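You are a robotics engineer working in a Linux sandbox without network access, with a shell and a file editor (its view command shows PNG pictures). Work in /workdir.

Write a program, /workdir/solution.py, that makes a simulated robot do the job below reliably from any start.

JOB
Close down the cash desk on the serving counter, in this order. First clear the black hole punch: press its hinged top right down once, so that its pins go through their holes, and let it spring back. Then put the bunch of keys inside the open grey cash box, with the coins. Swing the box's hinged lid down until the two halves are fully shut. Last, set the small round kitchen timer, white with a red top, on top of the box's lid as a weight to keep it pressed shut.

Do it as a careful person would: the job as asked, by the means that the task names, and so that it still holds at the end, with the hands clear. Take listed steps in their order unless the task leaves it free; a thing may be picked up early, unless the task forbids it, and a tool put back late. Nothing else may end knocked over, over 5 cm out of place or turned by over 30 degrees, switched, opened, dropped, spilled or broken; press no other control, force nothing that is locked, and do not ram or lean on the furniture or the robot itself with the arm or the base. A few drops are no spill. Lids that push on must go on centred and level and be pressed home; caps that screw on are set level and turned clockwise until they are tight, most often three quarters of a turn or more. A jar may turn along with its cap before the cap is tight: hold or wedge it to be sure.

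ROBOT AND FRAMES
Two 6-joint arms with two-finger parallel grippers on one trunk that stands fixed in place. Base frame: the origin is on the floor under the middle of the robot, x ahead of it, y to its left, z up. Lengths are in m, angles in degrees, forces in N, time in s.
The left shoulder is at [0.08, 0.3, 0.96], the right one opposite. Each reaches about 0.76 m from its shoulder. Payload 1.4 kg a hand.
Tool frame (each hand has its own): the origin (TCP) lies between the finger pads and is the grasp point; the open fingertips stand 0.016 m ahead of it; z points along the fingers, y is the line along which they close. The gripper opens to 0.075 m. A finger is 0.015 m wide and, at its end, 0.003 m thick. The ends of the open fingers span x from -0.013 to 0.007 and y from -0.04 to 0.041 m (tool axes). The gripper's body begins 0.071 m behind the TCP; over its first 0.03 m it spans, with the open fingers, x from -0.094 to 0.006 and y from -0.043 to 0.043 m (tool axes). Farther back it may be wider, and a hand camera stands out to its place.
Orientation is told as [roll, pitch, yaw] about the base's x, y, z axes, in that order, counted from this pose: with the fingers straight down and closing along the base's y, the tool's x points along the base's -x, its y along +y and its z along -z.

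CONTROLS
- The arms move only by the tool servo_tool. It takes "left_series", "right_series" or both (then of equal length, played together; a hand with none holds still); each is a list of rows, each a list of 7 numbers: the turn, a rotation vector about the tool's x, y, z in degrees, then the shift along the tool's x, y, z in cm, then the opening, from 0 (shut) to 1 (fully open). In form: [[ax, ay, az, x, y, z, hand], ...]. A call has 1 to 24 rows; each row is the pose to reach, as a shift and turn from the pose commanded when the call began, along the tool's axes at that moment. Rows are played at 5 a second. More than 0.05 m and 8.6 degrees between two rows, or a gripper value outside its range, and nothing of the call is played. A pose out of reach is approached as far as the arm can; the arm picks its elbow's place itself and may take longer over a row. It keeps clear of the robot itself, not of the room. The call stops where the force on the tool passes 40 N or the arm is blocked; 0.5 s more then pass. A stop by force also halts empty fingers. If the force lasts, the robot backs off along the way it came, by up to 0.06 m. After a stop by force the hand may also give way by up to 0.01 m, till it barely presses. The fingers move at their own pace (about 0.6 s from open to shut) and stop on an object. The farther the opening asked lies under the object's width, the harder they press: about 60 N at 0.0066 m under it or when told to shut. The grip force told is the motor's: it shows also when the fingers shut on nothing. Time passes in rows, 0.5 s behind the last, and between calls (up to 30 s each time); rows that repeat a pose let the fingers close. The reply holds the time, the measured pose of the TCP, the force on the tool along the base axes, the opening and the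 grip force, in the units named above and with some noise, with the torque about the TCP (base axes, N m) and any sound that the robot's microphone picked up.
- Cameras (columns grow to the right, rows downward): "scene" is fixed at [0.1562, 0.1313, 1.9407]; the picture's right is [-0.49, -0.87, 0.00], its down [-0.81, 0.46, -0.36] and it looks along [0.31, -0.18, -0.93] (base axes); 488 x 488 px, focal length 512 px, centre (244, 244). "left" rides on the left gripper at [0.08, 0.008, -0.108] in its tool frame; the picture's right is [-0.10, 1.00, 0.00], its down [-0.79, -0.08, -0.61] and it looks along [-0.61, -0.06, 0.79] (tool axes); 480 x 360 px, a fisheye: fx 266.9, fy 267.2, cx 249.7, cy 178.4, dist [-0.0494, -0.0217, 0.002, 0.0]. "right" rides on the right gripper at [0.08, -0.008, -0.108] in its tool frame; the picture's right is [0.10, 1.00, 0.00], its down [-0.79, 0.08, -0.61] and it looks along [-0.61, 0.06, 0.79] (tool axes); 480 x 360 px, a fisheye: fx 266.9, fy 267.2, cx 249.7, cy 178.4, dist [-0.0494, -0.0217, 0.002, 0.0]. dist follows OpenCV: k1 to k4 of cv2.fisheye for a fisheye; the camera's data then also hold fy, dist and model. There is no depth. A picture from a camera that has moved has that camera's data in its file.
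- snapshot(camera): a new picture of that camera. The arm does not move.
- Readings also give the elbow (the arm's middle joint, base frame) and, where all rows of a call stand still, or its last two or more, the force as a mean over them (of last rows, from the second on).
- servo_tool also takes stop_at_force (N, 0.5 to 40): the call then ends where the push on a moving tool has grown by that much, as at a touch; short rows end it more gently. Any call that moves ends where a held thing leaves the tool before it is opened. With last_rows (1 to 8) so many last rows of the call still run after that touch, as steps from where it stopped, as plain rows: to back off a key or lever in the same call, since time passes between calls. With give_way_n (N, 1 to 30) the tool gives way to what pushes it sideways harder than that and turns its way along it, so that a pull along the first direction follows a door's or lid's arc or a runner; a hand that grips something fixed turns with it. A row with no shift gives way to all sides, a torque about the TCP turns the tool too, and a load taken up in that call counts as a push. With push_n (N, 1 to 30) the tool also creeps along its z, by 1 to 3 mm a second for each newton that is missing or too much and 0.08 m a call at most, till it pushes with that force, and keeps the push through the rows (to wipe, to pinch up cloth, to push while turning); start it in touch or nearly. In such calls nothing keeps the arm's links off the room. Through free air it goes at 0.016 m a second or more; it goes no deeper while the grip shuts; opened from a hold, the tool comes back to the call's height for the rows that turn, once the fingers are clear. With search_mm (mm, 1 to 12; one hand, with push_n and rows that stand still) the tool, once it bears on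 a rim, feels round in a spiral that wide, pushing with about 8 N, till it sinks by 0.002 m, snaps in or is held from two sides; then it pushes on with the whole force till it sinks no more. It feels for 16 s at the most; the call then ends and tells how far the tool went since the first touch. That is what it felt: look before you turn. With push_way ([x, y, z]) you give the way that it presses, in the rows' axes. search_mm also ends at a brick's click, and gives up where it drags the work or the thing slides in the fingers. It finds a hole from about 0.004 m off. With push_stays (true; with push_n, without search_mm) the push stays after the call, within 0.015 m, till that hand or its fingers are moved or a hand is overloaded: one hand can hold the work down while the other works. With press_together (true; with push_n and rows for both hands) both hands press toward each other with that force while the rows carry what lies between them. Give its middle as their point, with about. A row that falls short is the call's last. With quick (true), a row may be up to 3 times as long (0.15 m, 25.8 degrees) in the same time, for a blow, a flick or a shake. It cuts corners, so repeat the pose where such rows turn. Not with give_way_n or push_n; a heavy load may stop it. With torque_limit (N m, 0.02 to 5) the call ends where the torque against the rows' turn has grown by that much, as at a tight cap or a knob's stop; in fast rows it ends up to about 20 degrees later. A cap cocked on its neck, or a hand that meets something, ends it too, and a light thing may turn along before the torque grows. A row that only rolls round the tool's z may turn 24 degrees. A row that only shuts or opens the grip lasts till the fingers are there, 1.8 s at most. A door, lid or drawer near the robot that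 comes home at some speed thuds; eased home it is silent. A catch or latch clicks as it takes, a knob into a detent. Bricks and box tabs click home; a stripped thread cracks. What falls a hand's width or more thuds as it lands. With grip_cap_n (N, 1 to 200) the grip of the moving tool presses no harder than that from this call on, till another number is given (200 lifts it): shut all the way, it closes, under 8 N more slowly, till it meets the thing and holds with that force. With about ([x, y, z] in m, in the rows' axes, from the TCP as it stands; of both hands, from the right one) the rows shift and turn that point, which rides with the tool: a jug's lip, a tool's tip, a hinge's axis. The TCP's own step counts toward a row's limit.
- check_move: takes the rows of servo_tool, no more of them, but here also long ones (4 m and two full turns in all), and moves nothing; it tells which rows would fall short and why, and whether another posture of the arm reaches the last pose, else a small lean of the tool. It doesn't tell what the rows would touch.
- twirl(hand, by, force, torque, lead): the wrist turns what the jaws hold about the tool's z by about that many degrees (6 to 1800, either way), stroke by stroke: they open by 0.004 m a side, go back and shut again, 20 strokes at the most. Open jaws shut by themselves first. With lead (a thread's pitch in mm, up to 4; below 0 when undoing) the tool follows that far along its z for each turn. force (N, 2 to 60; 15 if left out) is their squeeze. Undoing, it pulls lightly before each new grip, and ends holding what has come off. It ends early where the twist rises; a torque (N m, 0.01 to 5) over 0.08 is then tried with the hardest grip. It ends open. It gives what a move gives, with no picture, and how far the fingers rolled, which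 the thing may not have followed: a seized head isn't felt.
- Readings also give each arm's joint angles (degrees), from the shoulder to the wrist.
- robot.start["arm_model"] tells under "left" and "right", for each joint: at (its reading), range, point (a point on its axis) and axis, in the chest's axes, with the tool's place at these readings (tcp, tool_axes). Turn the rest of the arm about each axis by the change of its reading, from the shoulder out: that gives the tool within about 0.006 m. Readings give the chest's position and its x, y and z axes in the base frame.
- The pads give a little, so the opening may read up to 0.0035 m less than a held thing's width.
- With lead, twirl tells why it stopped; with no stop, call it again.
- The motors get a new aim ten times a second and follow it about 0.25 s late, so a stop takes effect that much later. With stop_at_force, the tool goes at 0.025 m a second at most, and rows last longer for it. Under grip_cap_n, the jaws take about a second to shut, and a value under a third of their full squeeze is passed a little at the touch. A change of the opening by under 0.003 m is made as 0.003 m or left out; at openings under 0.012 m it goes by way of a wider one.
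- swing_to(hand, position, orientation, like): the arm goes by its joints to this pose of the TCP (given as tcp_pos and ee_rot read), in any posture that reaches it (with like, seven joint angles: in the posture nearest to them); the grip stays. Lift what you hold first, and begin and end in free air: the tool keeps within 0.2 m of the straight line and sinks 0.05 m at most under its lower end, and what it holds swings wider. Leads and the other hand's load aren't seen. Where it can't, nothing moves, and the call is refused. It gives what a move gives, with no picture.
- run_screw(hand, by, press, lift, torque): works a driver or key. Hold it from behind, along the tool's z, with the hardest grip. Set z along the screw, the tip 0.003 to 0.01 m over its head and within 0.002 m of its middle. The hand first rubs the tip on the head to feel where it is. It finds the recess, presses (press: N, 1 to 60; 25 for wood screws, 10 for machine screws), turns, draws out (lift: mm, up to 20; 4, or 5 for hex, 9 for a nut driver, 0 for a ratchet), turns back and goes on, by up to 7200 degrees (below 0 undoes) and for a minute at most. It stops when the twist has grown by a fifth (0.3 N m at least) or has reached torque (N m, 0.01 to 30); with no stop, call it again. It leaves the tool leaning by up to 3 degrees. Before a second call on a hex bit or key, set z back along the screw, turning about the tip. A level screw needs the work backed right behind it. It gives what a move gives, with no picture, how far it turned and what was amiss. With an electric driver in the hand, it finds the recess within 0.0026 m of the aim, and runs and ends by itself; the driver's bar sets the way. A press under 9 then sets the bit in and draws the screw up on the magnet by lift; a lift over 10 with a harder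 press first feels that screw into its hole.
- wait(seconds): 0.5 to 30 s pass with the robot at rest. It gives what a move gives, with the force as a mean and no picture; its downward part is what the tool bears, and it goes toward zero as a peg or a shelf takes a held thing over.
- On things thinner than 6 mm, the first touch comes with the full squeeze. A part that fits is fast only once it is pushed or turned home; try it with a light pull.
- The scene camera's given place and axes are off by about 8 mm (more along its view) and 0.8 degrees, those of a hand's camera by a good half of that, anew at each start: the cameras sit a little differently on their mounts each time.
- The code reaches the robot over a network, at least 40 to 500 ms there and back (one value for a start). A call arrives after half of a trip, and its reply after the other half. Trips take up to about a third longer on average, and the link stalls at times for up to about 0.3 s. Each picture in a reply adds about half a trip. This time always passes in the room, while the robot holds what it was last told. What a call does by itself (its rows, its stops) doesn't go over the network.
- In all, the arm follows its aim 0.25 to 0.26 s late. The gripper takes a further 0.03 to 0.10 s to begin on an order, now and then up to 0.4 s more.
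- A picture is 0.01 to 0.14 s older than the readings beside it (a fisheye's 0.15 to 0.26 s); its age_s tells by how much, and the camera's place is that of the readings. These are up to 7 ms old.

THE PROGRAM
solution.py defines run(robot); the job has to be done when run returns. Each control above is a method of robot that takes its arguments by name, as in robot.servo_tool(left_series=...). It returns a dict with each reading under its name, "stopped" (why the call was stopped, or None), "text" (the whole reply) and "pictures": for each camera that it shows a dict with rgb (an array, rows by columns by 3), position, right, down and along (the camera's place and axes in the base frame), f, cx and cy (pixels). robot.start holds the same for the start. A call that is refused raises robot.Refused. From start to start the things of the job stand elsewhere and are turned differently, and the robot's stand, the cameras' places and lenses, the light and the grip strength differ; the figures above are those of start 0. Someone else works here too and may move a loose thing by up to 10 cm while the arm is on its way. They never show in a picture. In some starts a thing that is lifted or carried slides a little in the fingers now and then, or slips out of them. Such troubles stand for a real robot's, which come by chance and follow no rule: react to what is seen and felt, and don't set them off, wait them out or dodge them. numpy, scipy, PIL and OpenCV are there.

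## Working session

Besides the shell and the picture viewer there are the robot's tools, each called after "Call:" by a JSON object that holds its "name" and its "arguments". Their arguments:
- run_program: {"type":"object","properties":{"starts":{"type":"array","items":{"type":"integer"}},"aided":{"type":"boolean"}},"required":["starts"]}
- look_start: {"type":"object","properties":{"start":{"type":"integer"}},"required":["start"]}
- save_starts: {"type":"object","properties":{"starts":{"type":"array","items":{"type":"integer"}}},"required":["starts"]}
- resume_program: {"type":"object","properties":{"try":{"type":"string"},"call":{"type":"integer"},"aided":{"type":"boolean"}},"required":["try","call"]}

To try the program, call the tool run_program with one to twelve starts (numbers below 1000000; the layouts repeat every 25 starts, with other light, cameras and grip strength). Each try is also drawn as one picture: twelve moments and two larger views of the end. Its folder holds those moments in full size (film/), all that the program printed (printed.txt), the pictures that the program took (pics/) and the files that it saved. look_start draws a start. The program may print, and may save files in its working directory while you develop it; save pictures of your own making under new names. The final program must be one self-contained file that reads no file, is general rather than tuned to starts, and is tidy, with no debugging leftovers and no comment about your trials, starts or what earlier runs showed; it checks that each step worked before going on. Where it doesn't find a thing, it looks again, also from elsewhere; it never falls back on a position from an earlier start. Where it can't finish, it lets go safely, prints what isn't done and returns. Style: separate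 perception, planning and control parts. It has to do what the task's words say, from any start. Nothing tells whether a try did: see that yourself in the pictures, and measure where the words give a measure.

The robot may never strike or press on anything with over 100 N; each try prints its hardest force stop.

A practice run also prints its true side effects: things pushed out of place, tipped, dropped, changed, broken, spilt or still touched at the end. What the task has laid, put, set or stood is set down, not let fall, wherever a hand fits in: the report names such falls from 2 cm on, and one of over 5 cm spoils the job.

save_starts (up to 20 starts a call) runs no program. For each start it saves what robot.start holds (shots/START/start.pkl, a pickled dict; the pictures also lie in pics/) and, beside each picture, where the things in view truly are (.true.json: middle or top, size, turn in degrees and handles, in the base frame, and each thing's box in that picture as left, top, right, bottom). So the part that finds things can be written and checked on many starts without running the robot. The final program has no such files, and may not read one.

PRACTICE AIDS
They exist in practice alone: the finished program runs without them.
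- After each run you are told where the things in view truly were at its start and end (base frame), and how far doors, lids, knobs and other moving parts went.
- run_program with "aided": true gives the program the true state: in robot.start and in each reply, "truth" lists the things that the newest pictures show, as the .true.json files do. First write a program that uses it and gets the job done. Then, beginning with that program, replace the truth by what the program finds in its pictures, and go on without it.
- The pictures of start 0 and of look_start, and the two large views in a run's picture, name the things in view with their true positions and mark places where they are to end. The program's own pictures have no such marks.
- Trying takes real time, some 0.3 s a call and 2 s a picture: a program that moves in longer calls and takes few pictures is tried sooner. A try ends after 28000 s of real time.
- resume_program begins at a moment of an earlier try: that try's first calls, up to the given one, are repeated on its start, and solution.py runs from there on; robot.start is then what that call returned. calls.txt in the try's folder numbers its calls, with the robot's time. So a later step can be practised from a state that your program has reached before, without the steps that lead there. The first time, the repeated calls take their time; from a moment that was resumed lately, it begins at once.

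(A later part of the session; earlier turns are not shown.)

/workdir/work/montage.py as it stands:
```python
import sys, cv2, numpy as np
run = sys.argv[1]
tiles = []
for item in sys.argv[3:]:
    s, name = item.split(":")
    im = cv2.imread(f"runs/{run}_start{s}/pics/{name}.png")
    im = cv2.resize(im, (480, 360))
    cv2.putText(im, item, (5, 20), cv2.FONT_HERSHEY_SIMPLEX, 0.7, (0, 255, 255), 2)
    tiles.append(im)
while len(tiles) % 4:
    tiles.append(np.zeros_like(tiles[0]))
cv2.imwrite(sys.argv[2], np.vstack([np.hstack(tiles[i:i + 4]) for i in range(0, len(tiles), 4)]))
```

Call:
{"name": "run_program", "arguments": {"starts": [248,249,250,251,252,253,254,255,256,257,258,259]}}

```text
start 248: the program ran to its end; ended at 507 s after 142 calls; force stops 0; side effects: none; picture: runs/031_start248/film.png
truly, at the start (base frame, m): hole punch lever middle [0.51, 0.21, 0.938], turned to -0.0 degrees (shut 0.0, open 16.0); bunch of keys middle [0.479, -0.424, 0.883], turned -80.0 degrees; cash box top [0.529, -0.113, 0.884], turned 17.0 degrees; cash box lid middle [0.49, 0.011, 1.014], turned to 105.0 degrees (shut 0.0, open 105.0); kitchen timer middle [0.54, 0.099, 0.897], turned 85.0 degrees; coin middle [0.468, -0.164, 0.885], turned 121.0 degrees; coin middle [0.45, -0.117, 0.885], turned -39.0 degrees; hole punch middle [0.52, 0.21, 0.899], turned -90.0 degrees; coin middle [0.515, -0.145, 0.885], turned 81.0 degrees; coin middle [0.497, -0.099, 0.885], turned -79.0 degrees; cash box middle [0.529, -0.113, 0.906], turned 17.0 degrees; coin middle [0.561, -0.127, 0.885], turned 41.0 degrees; dial middle [0.54, 0.099, 0.928], turned to 0.0 degrees (shut 0.0, open 355.0); coin middle [0.543, -0.081, 0.885], turned -119.0 degrees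; coin middle [0.608, -0.109, 0.885], turned 1.0 degrees; guest pager middle [0.67, 0.3, 0.89], turned -90.0 degrees
truly, at the end (base frame, m): hole punch lever middle [0.51, 0.21, 0.938], turned to -0.0 degrees (shut 0.0, open 16.0); bunch of keys middle [0.479, -0.424, 0.883], turned -80.0 degrees; cash box top [0.529, -0.113, 0.884], turned 17.0 degrees; cash box lid middle [0.49, 0.011, 1.014], turned to 105.0 degrees (shut 0.0, open 105.0); kitchen timer middle [0.54, 0.099, 0.897], turned 85.0 degrees; coin middle [0.468, -0.164, 0.885], turned 121.0 degrees; coin middle [0.45, -0.117, 0.885], turned -39.0 degrees; hole punch middle [0.52, 0.21, 0.899], turned -90.0 degrees; desk bell middle [0.57, 0.57, 0.911], turned 90.0 degrees; coin middle [0.515, -0.145, 0.885], turned 81.0 degrees; card reader enter key middle [0.635, -0.493, 0.905], slid to -0.0 (shut 0.0, open 0.002); card reader cancel key middle [0.64, -0.461, 0.905], slid to -0.0 (shut 0.0, open 0.002); coin middle [0.497, -0.099, 0.885], turned -79.0 degrees; cash box middle [0.529, -0.113, 0.906], turned 17.0 degrees
truly, parts that move: hole punch lever turns from 0 (shut) to 16 (open) degrees: -0 at the start, -0 to -0 on the way, -0 at the end; cash box lid turns from 0 (shut) to 105 (open) degrees: 105 at the start, 105 to 105 on the way, 105 at the end; dial turns from 0 (shut) to 355 (open) degrees: 0 at the start, 0 to 0 on the way, 0 at the end; card reader cancel key slides from 0 (shut) to 2 (open) mm: -0 at the start, -0 to -0 on the way, -0 at the end; card reader enter key slides from 0 (shut) to 2 (open) mm: -0 at the start, -0 to -0 on the way, -0 at the end; butter lid turns from 0 (shut) to 95 (open) degrees: -0 at the start, -0 to -0 on the way, -0 at the end
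get_ready: the left camera does not find the box where it was
get_ready: the left camera does not find the box where it was
get_ready: the left camera does not find the box where it was
get_ready: the left camera does not find the box where it was
get_ready: the left camera does not find the box where it was
get_ready: the left camera does not find the box where it was
Not done: finding the things; clearing the punch; putting the keys in the box; swinging the lid down; pressing the lid home; setting the timer on the lid.

start 249: the program ran to its end; ended at 360 s after 178 calls; force stops 0; side effects: none; picture: runs/031_start249/film.png
truly, at the start (base frame, m): hole punch lever middle [0.56, 0.21, 0.938], turned to -0.0 degrees (shut 0.0, open 16.0); bunch of keys middle [0.589, -0.308, 0.883], turned -31.0 degrees; cash box top [0.572, -0.12, 0.884], turned 21.0 degrees; cash box lid middle [0.526, 0.002, 1.014], turned to 105.0 degrees (shut 0.0, open 105.0); kitchen timer middle [0.487, 0.08, 0.897], turned 170.0 degrees; coin middle [0.514, -0.174, 0.885], turned 125.0 degrees; coin middle [0.493, -0.128, 0.885], turned -35.0 degrees; hole punch middle [0.57, 0.21, 0.899], turned -90.0 degrees; coin middle [0.56, -0.153, 0.885], turned 85.0 degrees; coin middle [0.539, -0.108, 0.885], turned -75.0 degrees; dial middle [0.487, 0.08, 0.928], turned to 0.0 degrees (shut 0.0, open 355.0); cash box middle [0.572, -0.12, 0.906], turned 21.0 degrees; coin middle [0.605, -0.132, 0.885], turned 45.0 degrees; coin middle [0.584, -0.087, 0.885], turned -115.0 degrees; coin middle [0.651, -0.112, 0.885], turned 4.0 degrees; guest pager middle [0.72, 0.3, 0.89], turned -90.0 degrees
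truly, at the end (base frame, m): hole punch lever middle [0.56, 0.21, 0.938], turned to -0.0 degrees (shut 0.0, open 16.0); cash box lid middle [0.573, -0.122, 0.956], turned to -0.0 degrees (shut 0.0, open 105.0); kitchen timer middle [0.596, -0.159, 0.98], turned 93.0 degrees; hole punch middle [0.57, 0.21, 0.899], turned -90.0 degrees; desk bell middle [0.62, 0.57, 0.911], turned 90.0 degrees; dial middle [0.596, -0.159, 1.01], turned to 0.0 degrees (shut 0.0, open 355.0)
truly, parts that move: hole punch lever turns from 0 (shut) to 16 (open) degrees: -0 at the start, -0 to 16 on the way, -0 at the end; cash box lid turns from 0 (shut) to 105 (open) degrees: 105 at the start, -0 to 105 on the way, -0 at the end; dial turns from 0 (shut) to 355 (open) degrees: 0 at the start, 0 to 0 on the way, 0 at the end; card reader cancel key slides from 0 (shut) to 2 (open) mm: -0 at the start, -0 to -0 on the way, -0 at the end; card reader enter key slides from 0 (shut) to 2 (open) mm: -0 at the start, -0 to -0 on the way, -0 at the end; coffee machine switch turns from -7 (shut) to 7 (open) degrees: -7 at the start, -7 to -7 on the way, -7 at the end; card reader five key slides from 0 (shut) to 2 (open) mm: -0 at the start, -0 to -0 on the way, -0 at the end; coffee machine lid turns from 0 (shut) to 100 (open) degrees: -0 at the start, -0 to -0 on the way, -0 at the end
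stow_keys: the fingers have not got the right hold
The cash desk is closed down.

start 250: the program ran to its end; ended at 340 s after 153 calls; force stops 0; side effects: none; picture: runs/031_start250/film.png
truly, at the start (base frame, m): hole punch lever middle [0.51, 0.26, 0.938], turned to -0.0 degrees (shut 0.0, open 16.0); bunch of keys middle [0.481, -0.286, 0.883], turned 82.0 degrees; cash box top [0.507, -0.05, 0.884], turned -93.0 degrees; cash box lid middle [0.637, -0.056, 1.014], turned to 105.0 degrees (shut 0.0, open 105.0); kitchen timer middle [0.489, 0.132, 0.897], turned -92.0 degrees; hole punch middle [0.52, 0.26, 0.899], turned -90.0 degrees; coin middle [0.484, -0.126, 0.885], turned -109.0 degrees; dial middle [0.489, 0.132, 0.928], turned to 0.0 degrees (shut 0.0, open 355.0); coin middle [0.483, -0.076, 0.885], turned -69.0 degrees; coin middle [0.534, -0.124, 0.885], turned 91.0 degrees; coin middle [0.533, -0.074, 0.885], turned 131.0 degrees; cash box middle [0.507, -0.05, 0.906], turned -93.0 degrees; coin middle [0.481, -0.026, 0.885], turned -29.0 degrees; coin middle [0.48, 0.024, 0.885], turned 11.0 degrees; card reader cancel key middle [0.64, -0.411, 0.905], slid to -0.0 (shut 0.0, open 0.002); coin middle [0.53, 0.026, 0.885], turned -149.0 degrees
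truly, at the end (base frame, m): hole punch lever middle [0.51, 0.26, 0.938], turned to -0.0 degrees (shut 0.0, open 16.0); cash box lid middle [0.505, -0.05, 0.956], turned to -0.0 degrees (shut 0.0, open 105.0); kitchen timer middle [0.465, -0.049, 0.98], turned -85.0 degrees; hole punch middle [0.52, 0.26, 0.899], turned -90.0 degrees; card reader enter key middle [0.635, -0.443, 0.905], slid to -0.0 (shut 0.0, open 0.002); card reader cancel key middle [0.64, -0.411, 0.905], slid to -0.0 (shut 0.0, open 0.002); dial middle [0.465, -0.049, 1.01], turned to 0.0 degrees (shut 0.0, open 355.0); card reader five key middle [0.669, -0.433, 0.911], slid to -0.0 (shut 0.0, open 0.002)
truly, parts that move: hole punch lever turns from 0 (shut) to 16 (open) degrees: -0 at the start, -0 to 16 on the way, -0 at the end; cash box lid turns from 0 (shut) to 105 (open) degrees: 105 at the start, -0 to 105 on the way, -0 at the end; dial turns from 0 (shut) to 355 (open) degrees: 0 at the start, 0 to 0 on the way, 0 at the end; card reader cancel key slides from 0 (shut) to 2 (open) mm: -0 at the start, -0 to -0 on the way, -0 at the end; card reader enter key slides from 0 (shut) to 2 (open) mm: -0 at the start, -0 to -0 on the way, -0 at the end; card reader five key slides from 0 (shut) to 2 (open) mm: -0 at the start, -0 to -0 on the way, -0 at the end; pager three key slides from 0 (shut) to 4 (open) mm: -0 at the start, -0 to -0 on the way, -0 at the end; coffee machine switch turns from -7 (shut) to 7 (open) degrees: -7 at the start, -7 to -7 on the way, -7 at the end
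The cash desk is closed down.

start 251: the program ran to its end; ended at 443 s after 183 calls; force stops 0; side effects: none; picture: runs/031_start251/film.png
truly, at the start (base frame, m): hole punch lever middle [0.46, 0.21, 0.938], turned to -0.0 degrees (shut 0.0, open 16.0); bunch of keys middle [0.503, -0.371, 0.883], turned -58.0 degrees; cash box top [0.463, -0.128, 0.884], turned -125.0 degrees; cash box lid middle [0.569, -0.203, 1.014], turned to 105.0 degrees (shut 0.0, open 105.0); kitchen timer middle [0.399, 0.09, 0.897], turned 55.0 degrees; coin middle [0.403, -0.179, 0.885], turned -141.0 degrees; coin middle [0.446, -0.205, 0.885], turned 59.0 degrees; hole punch middle [0.47, 0.21, 0.899], turned -90.0 degrees; coin middle [0.429, -0.136, 0.885], turned -101.0 degrees; coin middle [0.471, -0.162, 0.885], turned 99.0 degrees; cash box middle [0.463, -0.128, 0.906], turned -125.0 degrees; dial middle [0.399, 0.09, 0.928], turned to 0.0 degrees (shut 0.0, open 355.0); coin middle [0.455, -0.094, 0.885], turned -61.0 degrees; coin middle [0.497, -0.12, 0.885], turned 139.0 degrees; coin middle [0.48, -0.051, 0.885], turned -21.0 degrees; coin middle [0.523, -0.077, 0.885], turned 179.0 degrees
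truly, at the end (base frame, m): hole punch lever middle [0.46, 0.21, 0.938], turned to -0.0 degrees (shut 0.0, open 16.0); cash box lid middle [0.461, -0.127, 0.956], turned to -0.0 degrees (shut 0.0, open 105.0); kitchen timer middle [0.427, -0.103, 0.98], turned 48.0 degrees; desk bell middle [0.52, 0.57, 0.911], turned 90.0 degrees; hole punch middle [0.47, 0.21, 0.899], turned -90.0 degrees; dial middle [0.427, -0.103, 1.01], turned to 0.0 degrees (shut 0.0, open 355.0); card reader enter key middle [0.585, -0.493, 0.905], slid to -0.0 (shut 0.0, open 0.002); card reader cancel key middle [0.59, -0.461, 0.905], slid to -0.0 (shut 0.0, open 0.002); cash box middle [0.463, -0.128, 0.906], turned -125.0 degrees; guest pager middle [0.62, 0.3, 0.89], turned -90.0 degrees
truly, parts that move: hole punch lever turns from 0 (shut) to 16 (open) degrees: -0 at the start, -0 to 16 on the way, -0 at the end; cash box lid turns from 0 (shut) to 105 (open) degrees: 105 at the start, -0 to 105 on the way, -0 at the end; dial turns from 0 (shut) to 355 (open) degrees: 0 at the start, 0 to 0.6 on the way, 0 at the end; card reader cancel key slides from 0 (shut) to 2 (open) mm: -0 at the start, -0 to -0 on the way, -0 at the end; card reader enter key slides from 0 (shut) to 2 (open) mm: -0 at the start, -0 to -0 on the way, -0 at the end; card reader five key slides from 0 (shut) to 2 (open) mm: -0 at the start, -0 to -0 on the way, -0 at the end; pager one key slides from 0 (shut) to 4 (open) mm: -0 at the start, -0 to -0 on the way, -0 at the end; pager four key slides from 0 (shut) to 4 (open) mm: -0 at the start, -0 to -0 on the way, -0 at the end
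weight_lid: the right arm was stopped: stopped in row 5 (right hand): the held thing left the tool; the commanded pose is now the measured one
The cash desk is closed down.

start 252: the program ran to its end; ended at 346 s after 165 calls; force stops 0; side effects: none; picture: runs/031_start252/film.png
truly, at the start (base frame, m): hole punch lever middle [0.56, 0.26, 0.938], turned to -0.0 degrees (shut 0.0, open 16.0); bunch of keys middle [0.496, -0.31, 0.883], turned -96.0 degrees; cash box top [0.544, -0.105, 0.884], turned 101.0 degrees; cash box lid middle [0.416, -0.13, 1.014], turned to 105.0 degrees (shut 0.0, open 105.0); kitchen timer middle [0.568, 0.128, 0.897], turned -108.0 degrees; hole punch middle [0.57, 0.26, 0.899], turned -90.0 degrees; dial middle [0.568, 0.128, 0.928], turned to 0.0 degrees (shut 0.0, open 355.0); coin middle [0.54, -0.184, 0.885], turned 45.0 degrees; coin middle [0.526, -0.136, 0.885], turned 5.0 degrees; coin middle [0.513, -0.087, 0.885], turned -35.0 degrees; cash box middle [0.544, -0.105, 0.906], turned 101.0 degrees; coin middle [0.588, -0.171, 0.885], turned -155.0 degrees; coin middle [0.575, -0.123, 0.885], turned 165.0 degrees; coin middle [0.5, -0.039, 0.885], turned -75.0 degrees; coin middle [0.562, -0.074, 0.885], turned 125.0 degrees; coin middle [0.548, -0.026, 0.885], turned 85.0 degrees
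truly, at the end (base frame, m): hole punch lever middle [0.56, 0.26, 0.938], turned to -0.0 degrees (shut 0.0, open 16.0); cash box lid middle [0.546, -0.104, 0.956], turned to -0.0 degrees (shut 0.0, open 105.0); kitchen timer middle [0.495, -0.104, 0.98], turned -112.0 degrees; hole punch middle [0.57, 0.26, 0.899], turned -90.0 degrees; dial middle [0.495, -0.104, 1.01], turned to 0.0 degrees (shut 0.0, open 355.0)
truly, parts that move: hole punch lever turns from 0 (shut) to 16 (open) degrees: -0 at the start, -0 to 16 on the way, -0 at the end; cash box lid turns from 0 (shut) to 105 (open) degrees: 105 at the start, -0 to 105 on the way, -0 at the end; dial turns from 0 (shut) to 355 (open) degrees: 0 at the start, 0 to 0 on the way, 0 at the end; card reader enter key slides from 0 (shut) to 2 (open) mm: -0 at the start, -0 to -0 on the way, -0 at the end; coffee machine switch turns from -7 (shut) to 7 (open) degrees: -7 at the start, -7 to -7 on the way, -7 at the end; card reader cancel key slides from 0 (shut) to 2 (open) mm: -0 at the start, -0 to -0 on the way, -0 at the end; card reader five key slides from 0 (shut) to 2 (open) mm: -0 at the start, -0 to -0 on the way, -0 at the end; pager one key slides from 0 (shut) to 4 (open) mm: -0 at the start, -0 to -0 on the way, -0 at the end
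The cash desk is closed down.

start 253: the program ran to its end; ended at 309 s after 158 calls; force stops 0; side effects: none; picture: runs/031_start253/film.png
truly, at the start (base frame, m): hole punch lever middle [0.51, 0.16, 0.938], turned to -0.0 degrees (shut 0.0, open 16.0); bunch of keys middle [0.532, -0.506, 0.883], turned -152.0 degrees; cash box top [0.522, -0.209, 0.884], turned -176.0 degrees; cash box lid middle [0.532, -0.339, 1.014], turned to 105.0 degrees (shut 0.0, open 105.0); kitchen timer middle [0.559, 0.036, 0.897], turned 26.0 degrees; coin middle [0.451, -0.244, 0.885], turned 8.0 degrees; coin middle [0.444, -0.195, 0.885], turned 168.0 degrees; coin middle [0.501, -0.237, 0.885], turned 48.0 degrees; coin middle [0.494, -0.188, 0.885], turned -152.0 degrees; cash box middle [0.522, -0.209, 0.906], turned -176.0 degrees; coin middle [0.55, -0.23, 0.885], turned 88.0 degrees; coin middle [0.543, -0.181, 0.885], turned -112.0 degrees; hole punch middle [0.52, 0.16, 0.899], turned -90.0 degrees; coin middle [0.6, -0.223, 0.885], turned 128.0 degrees; coin middle [0.593, -0.174, 0.885], turned -72.0 degrees; desk bell middle [0.57, 0.52, 0.911], turned 90.0 degrees
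truly, at the end (base frame, m): hole punch lever middle [0.51, 0.16, 0.938], turned to -0.0 degrees (shut 0.0, open 16.0); cash box lid middle [0.522, -0.207, 0.956], turned to -0.0 degrees (shut 0.0, open 105.0); kitchen timer middle [0.522, -0.168, 0.98], turned 61.0 degrees; coin middle [0.451, -0.244, 0.885], turned 8.0 degrees; coin middle [0.501, -0.239, 0.885], turned 50.0 degrees; desk bell middle [0.57, 0.52, 0.911], turned 90.0 degrees; cash box middle [0.522, -0.209, 0.906], turned -176.0 degrees; dial middle [0.522, -0.168, 1.01], turned to 0.0 degrees (shut 0.0, open 355.0); coin middle [0.55, -0.23, 0.885], turned 88.0 degrees; hole punch middle [0.52, 0.16, 0.899], turned -90.0 degrees; card reader cancel key middle [0.64, -0.511, 0.905], slid to -0.0 (shut 0.0, open 0.002); coin middle [0.6, -0.223, 0.885], turned 128.0 degrees; card reader enter key middle [0.635, -0.543, 0.905], slid to -0.0 (shut 0.0, open 0.002)
truly, parts that move: hole punch lever turns from 0 (shut) to 16 (open) degrees: -0 at the start, -0 to 16 on the way, -0 at the end; cash box lid turns from 0 (shut) to 105 (open) degrees: 105 at the start, -0 to 105 on the way, -0 at the end; dial turns from 0 (shut) to 355 (open) degrees: 0 at the start, 0 to 0 on the way, 0 at the end; card reader cancel key slides from 0 (shut) to 2 (open) mm: -0 at the start, -0 to -0 on the way, -0 at the end; butter lid turns from 0 (shut) to 95 (open) degrees: -0 at the start, -0 to -0 on the way, -0 at the end; card reader enter key slides from 0 (shut) to 2 (open) mm: -0 at the start, -0 to -0 on the way, -0 at the end; coffee machine switch turns from -7 (shut) to 7 (open) degrees: -7 at the start, -7 to -7 on the way, -7 at the end; pager one key slides from 0 (shut) to 4 (open) mm: -0 at the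 start, -0 to -0 on the way, -0 at the end
The cash desk is closed down.

start 254: the program ran to its end; ended at 328 s after 156 calls; force stops 0; side effects: none; picture: runs/031_start254/film.png
truly, at the start (base frame, m): hole punch lever middle [0.51, 0.21, 0.938], turned to -0.0 degrees (shut 0.0, open 16.0); bunch of keys middle [0.466, -0.415, 0.883], turned -90.0 degrees; cash box top [0.551, -0.155, 0.884], turned -96.0 degrees; cash box lid middle [0.68, -0.169, 1.014], turned to 105.0 degrees (shut 0.0, open 105.0); kitchen timer middle [0.509, 0.06, 0.897], turned -54.0 degrees; coin middle [0.523, -0.229, 0.885], turned -112.0 degrees; hole punch middle [0.52, 0.21, 0.899], turned -90.0 degrees; coin middle [0.525, -0.179, 0.885], turned -72.0 degrees; coin middle [0.573, -0.231, 0.885], turned 88.0 degrees; coin middle [0.527, -0.129, 0.885], turned -32.0 degrees; cash box middle [0.551, -0.155, 0.906], turned -96.0 degrees; coin middle [0.575, -0.181, 0.885], turned 128.0 degrees; coin middle [0.529, -0.079, 0.885], turned 8.0 degrees; coin middle [0.577, -0.131, 0.885], turned 168.0 degrees; dial middle [0.509, 0.06, 0.928], turned to 0.0 degrees (shut 0.0, open 355.0); coin middle [0.579, -0.081, 0.885], turned -152.0 degrees
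truly, at the end (base frame, m): hole punch lever middle [0.51, 0.21, 0.938], turned to -0.0 degrees (shut 0.0, open 16.0); bunch of keys middle [0.551, -0.15, 0.889], turned -26.0 degrees; cash box top [0.551, -0.155, 0.884], turned -96.0 degrees; cash box lid middle [0.549, -0.155, 0.956], turned to -0.0 degrees (shut 0.0, open 105.0); kitchen timer middle [0.511, -0.15, 0.98], turned -77.0 degrees; coin middle [0.523, -0.229, 0.885], turned -112.0 degrees; hole punch middle [0.52, 0.21, 0.899], turned -90.0 degrees; desk bell middle [0.57, 0.57, 0.911], turned 90.0 degrees; dial middle [0.511, -0.15, 1.01], turned to 0.0 degrees (shut 0.0, open 355.0); coin middle [0.526, -0.179, 0.885], turned -72.0 degrees; coin middle [0.573, -0.231, 0.885], turned 88.0 degrees; card reader enter key middle [0.635, -0.493, 0.905], slid to -0.0 (shut 0.0, open 0.002); card reader cancel key middle [0.64, -0.461, 0.905], slid to -0.0 (shut 0.0, open 0.002); cash box middle [0.551, -0.155, 0.906], turned -96.0 degrees; coin middle [0.527, -0.129, 0.885], turned -32.0 degrees; coin middle [0.575, -0.181, 0.885], turned 128.0 degrees
truly, parts that move: hole punch lever turns from 0 (shut) to 16 (open) degrees: -0 at the start, -0 to 16 on the way, -0 at the end; cash box lid turns from 0 (shut) to 105 (open) degrees: 105 at the start, -0 to 105 on the way, -0 at the end; dial turns from 0 (shut) to 355 (open) degrees: 0 at the start, 0 to 0 on the way, 0 at the end; card reader cancel key slides from 0 (shut) to 2 (open) mm: -0 at the start, -0 to -0 on the way, -0 at the end; card reader enter key slides from 0 (shut) to 2 (open) mm: -0 at the start, -0 to -0 on the way, -0 at the end; pager one key slides from 0 (shut) to 4 (open) mm: -0 at the start, -0 to -0 on the way, -0 at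 the end; pager four key slides from 0 (shut) to 4 (open) mm: -0 at the start, -0 to -0 on the way, -0 at the end; pager two key slides from 0 (shut) to 4 (open) mm: -0 at the start, -0 to -0 on the way, -0 at the end
The cash desk is closed down.

start 255: the program ran to its end; ended at 356 s after 166 calls; force stops 0; side effects: none; picture: runs/031_start255/film.png
truly, at the start (base frame, m): hole punch lever middle [0.51, 0.21, 0.938], turned to -0.0 degrees (shut 0.0, open 16.0); bunch of keys middle [0.468, -0.442, 0.883], turned -13.0 degrees; cash box top [0.509, -0.09, 0.884], turned 7.0 degrees; cash box lid middle [0.493, 0.039, 1.014], turned to 105.0 degrees (shut 0.0, open 105.0); kitchen timer middle [0.491, 0.08, 0.897], turned 83.0 degrees; coin middle [0.44, -0.129, 0.885], turned 111.0 degrees; hole punch middle [0.52, 0.21, 0.899], turned -90.0 degrees; coin middle [0.431, -0.08, 0.885], turned -49.0 degrees; coin middle [0.489, -0.119, 0.885], turned 71.0 degrees; coin middle [0.48, -0.07, 0.885], turned -89.0 degrees; cash box middle [0.509, -0.09, 0.906], turned 7.0 degrees; dial middle [0.491, 0.08, 0.928], turned to 0.0 degrees (shut 0.0, open 355.0); coin middle [0.538, -0.11, 0.885], turned 31.0 degrees; coin middle [0.529, -0.061, 0.885], turned -129.0 degrees; coin middle [0.587, -0.1, 0.885], turned -9.0 degrees; guest pager middle [0.67, 0.3, 0.89], turned -90.0 degrees
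truly, at the end (base frame, m): hole punch lever middle [0.51, 0.21, 0.938], turned to -0.0 degrees (shut 0.0, open 16.0); cash box lid middle [0.509, -0.092, 0.956], turned to -0.0 degrees (shut 0.0, open 105.0); kitchen timer middle [0.516, -0.136, 0.98], turned 141.0 degrees; hole punch middle [0.52, 0.21, 0.899], turned -90.0 degrees; dial middle [0.516, -0.136, 1.01], turned to 0.0 degrees (shut 0.0, open 355.0); desk bell middle [0.57, 0.57, 0.911], turned 90.0 degrees; card reader enter key middle [0.635, -0.493, 0.905], slid to -0.0 (shut 0.0, open 0.002); card reader cancel key middle [0.64, -0.461, 0.905], slid to -0.0 (shut 0.0, open 0.002); cash box middle [0.509, -0.09, 0.906], turned 7.0 degrees
truly, parts that move: hole punch lever turns from 0 (shut) to 16 (open) degrees: -0 at the start, -0 to 16 on the way, -0 at the end; cash box lid turns from 0 (shut) to 105 (open) degrees: 105 at the start, -0 to 105 on the way, -0 at the end; dial turns from 0 (shut) to 355 (open) degrees: 0 at the start, 0 to 0 on the way, 0 at the end; card reader cancel key slides from 0 (shut) to 2 (open) mm: -0 at the start, -0 to -0 on the way, -0 at the end; card reader enter key slides from 0 (shut) to 2 (open) mm: -0 at the start, -0 to -0 on the way, -0 at the end; coffee machine switch turns from -7 (shut) to 7 (open) degrees: -7 at the start, -7 to -7 on the way, -7 at the end; forks drawer slides from 0 (shut) to 416 (open) mm: 0 at the start, 0 to 0 on the way, 0 at the end; butter lid turns from 0 (shut) to 95 (open) degrees: -0 at the start, -0 to -0 on the way, -0 at the end
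The cash desk is closed down.

start 256: the program ran to its end; ended at 333 s after 155 calls; force stops 0; side effects: none; picture: runs/031_start256/film.png
truly, at the start (base frame, m): hole punch lever middle [0.56, 0.21, 0.938], turned to -0.0 degrees (shut 0.0, open 16.0); bunch of keys middle [0.539, -0.292, 0.883], turned 42.0 degrees; cash box top [0.575, -0.098, 0.884], turned 4.0 degrees; cash box lid middle [0.565, 0.032, 1.014], turned to 105.0 degrees (shut 0.0, open 105.0); kitchen timer middle [0.627, 0.06, 0.897], turned -167.0 degrees; coin middle [0.505, -0.134, 0.885], turned 109.0 degrees; hole punch middle [0.57, 0.21, 0.899], turned -90.0 degrees; coin middle [0.554, -0.126, 0.885], turned 68.0 degrees; coin middle [0.497, -0.084, 0.885], turned -52.0 degrees; coin middle [0.547, -0.077, 0.885], turned -92.0 degrees; cash box middle [0.575, -0.098, 0.906], turned 4.0 degrees; coin middle [0.603, -0.119, 0.885], turned 28.0 degrees; coin middle [0.596, -0.07, 0.885], turned -132.0 degrees; coin middle [0.653, -0.112, 0.885], turned -12.0 degrees; guest pager middle [0.72, 0.3, 0.89], turned -90.0 degrees; dial middle [0.627, 0.06, 0.928], turned to 0.0 degrees (shut 0.0, open 355.0)
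truly, at the end (base frame, m): hole punch lever middle [0.56, 0.21, 0.938], turned to -0.0 degrees (shut 0.0, open 16.0); cash box lid middle [0.575, -0.101, 0.956], turned to -0.0 degrees (shut 0.0, open 105.0); kitchen timer middle [0.54, -0.06, 0.98], turned 155.0 degrees; hole punch middle [0.57, 0.21, 0.899], turned -90.0 degrees
truly, parts that move: hole punch lever turns from 0 (shut) to 16 (open) degrees: -0 at the start, -0 to 16 on the way, -0 at the end; cash box lid turns from 0 (shut) to 105 (open) degrees: 105 at the start, -0 to 105 on the way, -0 at the end; dial turns from 0 (shut) to 355 (open) degrees: 0 at the start, 0 to 0.1 on the way, 0.1 at the end; card reader cancel key slides from 0 (shut) to 2 (open) mm: -0 at the start, -0 to -0 on the way, -0 at the end; card reader enter key slides from 0 (shut) to 2 (open) mm: -0 at the start, -0 to -0 on the way, -0 at the end; coffee machine switch turns from -7 (shut) to 7 (open) degrees: -7 at the start, -7 to -7 on the way, -7 at the end; card reader five key slides from 0 (shut) to 2 (open) mm: -0 at the start, -0 to -0 on the way, -0 at the end; butter lid turns from 0 (shut) to 95 (open) degrees: -0 at the start, -0 to -0 on the way, -0 at the end
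The cash desk is closed down.

start 257: the program ran to its end; ended at 428 s after 200 calls; force stops 0; side effects: none; picture: runs/031_start257/film.png
truly, at the start (base frame, m): hole punch lever middle [0.56, 0.21, 0.938], turned to -0.0 degrees (shut 0.0, open 16.0); bunch of keys middle [0.561, -0.396, 0.883], turned -167.0 degrees; cash box top [0.588, -0.104, 0.884], turned 20.0 degrees; cash box lid middle [0.544, 0.018, 1.014], turned to 105.0 degrees (shut 0.0, open 105.0); kitchen timer middle [0.62, 0.086, 0.897], turned 88.0 degrees; coin middle [0.529, -0.157, 0.885], turned 124.0 degrees; hole punch middle [0.57, 0.21, 0.899], turned -90.0 degrees; coin middle [0.509, -0.111, 0.885], turned -36.0 degrees; coin middle [0.575, -0.137, 0.885], turned 84.0 degrees; coin middle [0.555, -0.091, 0.885], turned -76.0 degrees; cash box middle [0.588, -0.104, 0.906], turned 20.0 degrees; coin middle [0.621, -0.117, 0.885], turned 44.0 degrees; coin middle [0.601, -0.071, 0.885], turned -116.0 degrees; dial middle [0.62, 0.086, 0.928], turned to 0.0 degrees (shut 0.0, open 355.0); card reader cancel key middle [0.69, -0.461, 0.905], slid to -0.0 (shut 0.0, open 0.002); coin middle [0.667, -0.097, 0.885], turned 4.0 degrees
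truly, at the end (base frame, m): hole punch lever middle [0.56, 0.21, 0.938], turned to -0.0 degrees (shut 0.0, open 16.0); cash box lid middle [0.589, -0.106, 0.956], turned to -0.0 degrees (shut 0.0, open 105.0); kitchen timer middle [0.565, -0.068, 0.98], turned 44.0 degrees; hole punch middle [0.57, 0.21, 0.899], turned -90.0 degrees
truly, parts that move: hole punch lever turns from 0 (shut) to 16 (open) degrees: -0 at the start, -0 to 16 on the way, -0 at the end; cash box lid turns from 0 (shut) to 105 (open) degrees: 105 at the start, -0 to 105 on the way, -0 at the end; dial turns from 0 (shut) to 355 (open) degrees: 0 at the start, 0 to 0 on the way, 0 at the end; card reader cancel key slides from 0 (shut) to 2 (open) mm: -0 at the start, -0 to -0 on the way, -0 at the end; card reader enter key slides from 0 (shut) to 2 (open) mm: -0 at the start, -0 to -0 on the way, -0 at the end; coffee machine switch turns from -7 (shut) to 7 (open) degrees: -7 at the start, -7 to -7 on the way, -7 at the end; butter lid turns from 0 (shut) to 95 (open) degrees: -0 at the start, -0 to -0 on the way, -0 at the end; spoons drawer slides from 0 (shut) to 416 (open) mm: 0 at the start, 0 to 0 on the way, 0 at the end
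stow_keys: the right arm was stopped: stopped in row 1 (right hand): the held thing left the tool; the commanded pose is now the measured one
stow_keys: the keys have moved
The cash desk is closed down.

start 258: the program ran to its end; ended at 428 s after 190 calls; force stops 0; side effects: none; picture: runs/031_start258/film.png
truly, at the start (base frame, m): hole punch lever middle [0.51, 0.26, 0.938], turned to -0.0 degrees (shut 0.0, open 16.0); bunch of keys middle [0.458, -0.307, 0.883], turned -145.0 degrees; cash box top [0.531, -0.095, 0.884], turned 174.0 degrees; cash box lid middle [0.517, -0.224, 1.014], turned to 105.0 degrees (shut 0.0, open 105.0); kitchen timer middle [0.532, 0.126, 0.897], turned 90.0 degrees; hole punch middle [0.52, 0.26, 0.899], turned -90.0 degrees; coin middle [0.455, -0.117, 0.885], turned -2.0 degrees; coin middle [0.505, -0.119, 0.885], turned 38.0 degrees; coin middle [0.457, -0.067, 0.885], turned 158.0 degrees; dial middle [0.532, 0.126, 0.928], turned to 0.0 degrees (shut 0.0, open 355.0); cash box middle [0.531, -0.095, 0.906], turned 174.0 degrees; coin middle [0.507, -0.069, 0.885], turned -162.0 degrees; coin middle [0.555, -0.121, 0.885], turned 78.0 degrees; coin middle [0.557, -0.071, 0.885], turned -122.0 degrees; coin middle [0.605, -0.123, 0.885], turned 118.0 degrees; card reader cancel key middle [0.64, -0.411, 0.905], slid to -0.0 (shut 0.0, open 0.002)
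truly, at the end (base frame, m): hole punch lever middle [0.51, 0.26, 0.938], turned to -0.0 degrees (shut 0.0, open 16.0); cash box lid middle [0.531, -0.093, 0.956], turned to -0.0 degrees (shut 0.0, open 105.0); kitchen timer middle [0.525, -0.05, 0.98], turned 17.0 degrees; hole punch middle [0.52, 0.26, 0.899], turned -90.0 degrees; card reader enter key middle [0.635, -0.443, 0.905], slid to -0.0 (shut 0.0, open 0.002); card reader cancel key middle [0.64, -0.411, 0.905], slid to -0.0 (shut 0.0, open 0.002)
truly, parts that move: hole punch lever turns from 0 (shut) to 16 (open) degrees: -0 at the start, -0 to 16 on the way, -0 at the end; cash box lid turns from 0 (shut) to 105 (open) degrees: 105 at the start, -0 to 105 on the way, -0 at the end; dial turns from 0 (shut) to 355 (open) degrees: 0 at the start, 0 to 0 on the way, 0 at the end; card reader cancel key slides from 0 (shut) to 2 (open) mm: -0 at the start, -0 to -0 on the way, -0 at the end; card reader enter key slides from 0 (shut) to 2 (open) mm: -0 at the start, -0 to -0 on the way, -0 at the end; coffee machine switch turns from -7 (shut) to 7 (open) degrees: -7 at the start, -7 to -7 on the way, -7 at the end; card reader five key slides from 0 (shut) to 2 (open) mm: -0 at the start, -0 to -0 on the way, -0 at the end; butter lid turns from 0 (shut) to 95 (open) degrees: -0 at the start, -0 to -0 on the way, -0 at the end
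weight_lid: the timer has slid in the fingers
The cash desk is closed down.

start 259: the program ran to its end; ended at 377 s after 162 calls; force stops 0; side effects: none; picture: runs/031_start259/film.png
truly, at the start (base frame, m): hole punch lever middle [0.56, 0.26, 0.938], turned to -0.0 degrees (shut 0.0, open 16.0); bunch of keys middle [0.539, -0.358, 0.883], turned 136.0 degrees; cash box top [0.579, -0.064, 0.884], turned 62.0 degrees; cash box lid middle [0.465, -0.002, 1.014], turned to 105.0 degrees (shut 0.0, open 105.0); kitchen timer middle [0.574, 0.136, 0.897], turned -11.0 degrees; hole punch middle [0.57, 0.26, 0.899], turned -90.0 degrees; coin middle [0.525, -0.122, 0.885], turned 6.0 degrees; coin middle [0.571, -0.143, 0.885], turned 166.0 degrees; dial middle [0.574, 0.136, 0.928], turned to 0.0 degrees (shut 0.0, open 355.0); coin middle [0.546, -0.076, 0.885], turned -34.0 degrees; coin middle [0.591, -0.097, 0.885], turned 126.0 degrees; cash box middle [0.579, -0.064, 0.906], turned 62.0 degrees; coin middle [0.567, -0.031, 0.885], turned -75.0 degrees; card reader cancel key middle [0.69, -0.411, 0.905], slid to -0.0 (shut 0.0, open 0.002); card reader enter key middle [0.685, -0.443, 0.905], slid to -0.0 (shut 0.0, open 0.002); coin middle [0.612, -0.052, 0.885], turned 86.0 degrees
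truly, at the end (base frame, m): hole punch lever middle [0.56, 0.26, 0.938], turned to -0.0 degrees (shut 0.0, open 16.0); cash box lid middle [0.581, -0.065, 0.956], turned to -0.0 degrees (shut 0.0, open 105.0); kitchen timer middle [0.541, -0.044, 0.98], turned -49.0 degrees; hole punch middle [0.57, 0.26, 0.899], turned -90.0 degrees
truly, parts that move: hole punch lever turns from 0 (shut) to 16 (open) degrees: -0 at the start, -0 to 16 on the way, -0 at the end; cash box lid turns from 0 (shut) to 105 (open) degrees: 105 at the start, -0 to 105 on the way, -0 at the end; dial turns from 0 (shut) to 355 (open) degrees: 0 at the start, 0 to 0.1 on the way, 0 at the end; card reader cancel key slides from 0 (shut) to 2 (open) mm: -0 at the start, -0 to -0 on the way, -0 at the end; card reader enter key slides from 0 (shut) to 2 (open) mm: -0 at the start, -0 to -0 on the way, -0 at the end; card reader five key slides from 0 (shut) to 2 (open) mm: -0 at the start, -0 to -0 on the way, -0 at the end; butter lid turns from 0 (shut) to 95 (open) degrees: -0 at the start, -0 to -0 on the way, -0 at the end; coffee machine switch turns from -7 (shut) to 7 (open) degrees: -7 at the start, -7 to -7 on the way, -7 at the end
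The cash desk is closed down.
```

```bash
cd /workdir && ls runs/031_start248/pics/*.png | xargs -n1 basename | tr '\n' ' '; echo; python3 work/montage.py 031 work/m.png $(ls runs/031_start248/pics/*.png | xargs -n1 basename | sed 's/.png//' | head -12 | sed 's/^/248:/'); cat work/dev.py | head -80; ls work
```

```text
000_left.png 000_right.png 000_scene.png 004_scene.png 010_left.png 014_left.png 017_left.png 019_left.png 023_left.png 026_left.png 030_left.png 034_scene.png 035_scene.png 039_left.png 043_left.png 047_left.png 051_left.png 054_left.png 058_left.png 062_left.png 066_scene.png 067_scene.png 071_left.png 075_left.png 079_left.png 082_left.png 086_left.png 090_left.png 093_left.png 097_scene.png 098_scene.png 100_left.png 103_left.png 106_left.png 111_left.png 115_left.png 117_left.png 120_left.png 124_scene.png 125_scene.png 128_left.png 131_left.png 133_left.png 136_left.png 139_left.png 142_left.png 144_left.png 146_scene.png 147_scene.png 149_left.png 153_left.png 157_left.png 160_left.png 164_left.png 167_left.png 170_left.png 174_scene.png 
import sys,pickle,json,glob,time,os
import numpy as np, cv2
sys.path.insert(0,'/workdir/work')
def loadsrc(g,upto='z'):
    for f in sorted(glob.glob('/workdir/src/*.py')):
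        if os.path.basename(f)[0]<=upto: exec(compile(open(f).read(),f,'exec'),g)
def start(s): return pickle.load(open(f'/workdir/shots/{s}/start.pkl','rb'))
def things(lst):
    o={'coins':[]}
    for t in lst:
        if t['name']=='coin': o['coins'].append(t['centre'])
        elif 'centre' in t: o[t['name']]=t
    return o
def true(s): return things(json.load(open(f'/workdir/shots/{s}/pics/000_scene.true.json'))['things'])
def log(n): return pickle.load(open(glob.glob(f'/workdir/runs/{n:03d}_*/log.pkl')[0],'rb'))
def dots(view,pts,k=2,im=None,col=(0,255,0),gamma=1.0):
    if im is None: im=cv2.resize((255*(view.rgb/255.)**gamma).astype(np.uint8),None,fx=k,fy=k,interpolation=cv2.INTER_CUBIC)
    for u in view.project(np.asarray(pts,float).reshape(-1,3)):
        x,y=((u+0.5)*k-0.5).round().astype(int)
        im[max(y,0):max(y+2,0),max(x,0):max(x+2,0)]=col
    return im
def show(ims,cols,name='a'):
    h=max(i.shape[0] for i in ims); w=max(i.shape[1] for i in ims); o=[]
    for i in ims:
        c=np.zeros((h,w,3),np.uint8); c[:i.shape[0],:i.shape[1]]=i if i.ndim==3 else i[...,None]; o.append(c)
    while len(o)%cols: o.append(0*o[0])
    cv2.imwrite(f'/workdir/work/{name}.png',np.vstack([np.hstack(o[i:i+cols]) for i in range(0,len(o),cols)])[...,::-1])
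def rundir(n,s=None): return glob.glob(f'/workdir/runs/{n:03d}_start{"*" if s is None else s}')[0]
def views(n,s=None): return pickle.load(open(rundir(n,s)+'/views.pkl','rb'))
def rebuild(g,V):
    """View (masked, posed as in the program), tool, desk"""
    Pose=g['Pose']; v=g['View'](V['pic']); d=g['Desk'](**{k:(Pose(*x) if isinstance(x,tuple) else x) for k,x in V['desk'].items()})
    ms={}
    for h,a in V['arms'].items():
        m=g['ArmModel'](h,a['err']); m.base=a['base']; ms[h]=m
    if V['cam']=='scene':
        v.pose=Pose(*V['fix'])@v.pose
        for h,a in V['arms'].items():
            t=ms[h].true(Pose(*a['read'])); v.cover([s.moved(t) for s in g['hand_solids'](a['width'])],3); v.cover_balls(*ms[h].balls(t))
        return v,None,d
    a=V['arms'][V['cam']]; t=ms[V['cam']].true(v.pose@Pose(*a['told']).inverse()); v.pose=t@Pose(*a['mount'])
    v.cover([s.moved(t) for s in g['hand_solids'](a['width'])],4)
    return v,t,d
def log(*a): pass
a.png
an_err.py
an_err2.py
an_err3.py
b.png
base.py
boxref.pkl
build.sh
bundle.py
cal_box.py
cal_box2.py
cal_fing.py
cal_keys.py
cal_keys2.py
cal_punch.py
cal_timer.py
calref.pkl
calref2.pkl
calset.py
cam.py
d_find_old.txt
debug.py
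dev.py
e1.py
e2.py
e3.py
e4.py
ed.py
err.pkl
final.py
hand1.py
hand2.py
keep_014.py
keep_018.py
keep_024.py
keep_026_final.py
keep_029_final.py
keysin.py
m.png
m0.png
m025.png
m1.png
m2.png
m213.png
m216.png
m3.png
m4.png
mk_flick.py
mont.py
montage.py
o1.txt
o2.txt
ov.py
punchsum.sh
punchview.pkl
s1.txt
s2.txt
sheet.py
t_back.py
t_box.py
t_box2.py
t_box3.py
t_cal.py
t_held.py
t_held2.py
t_k.py
t_k2.py
t_k3.py
t_k4.py
t_kin.py
t_lag.py
t_lid.py
t_lidstate.py
t_mount.py
t_mount2.py
t_moves.py
t_path.py
t_plan.py
t_punch.py
t_routes.py
t_scene.py
t_view.py
x_keys.py
x_short.py
```

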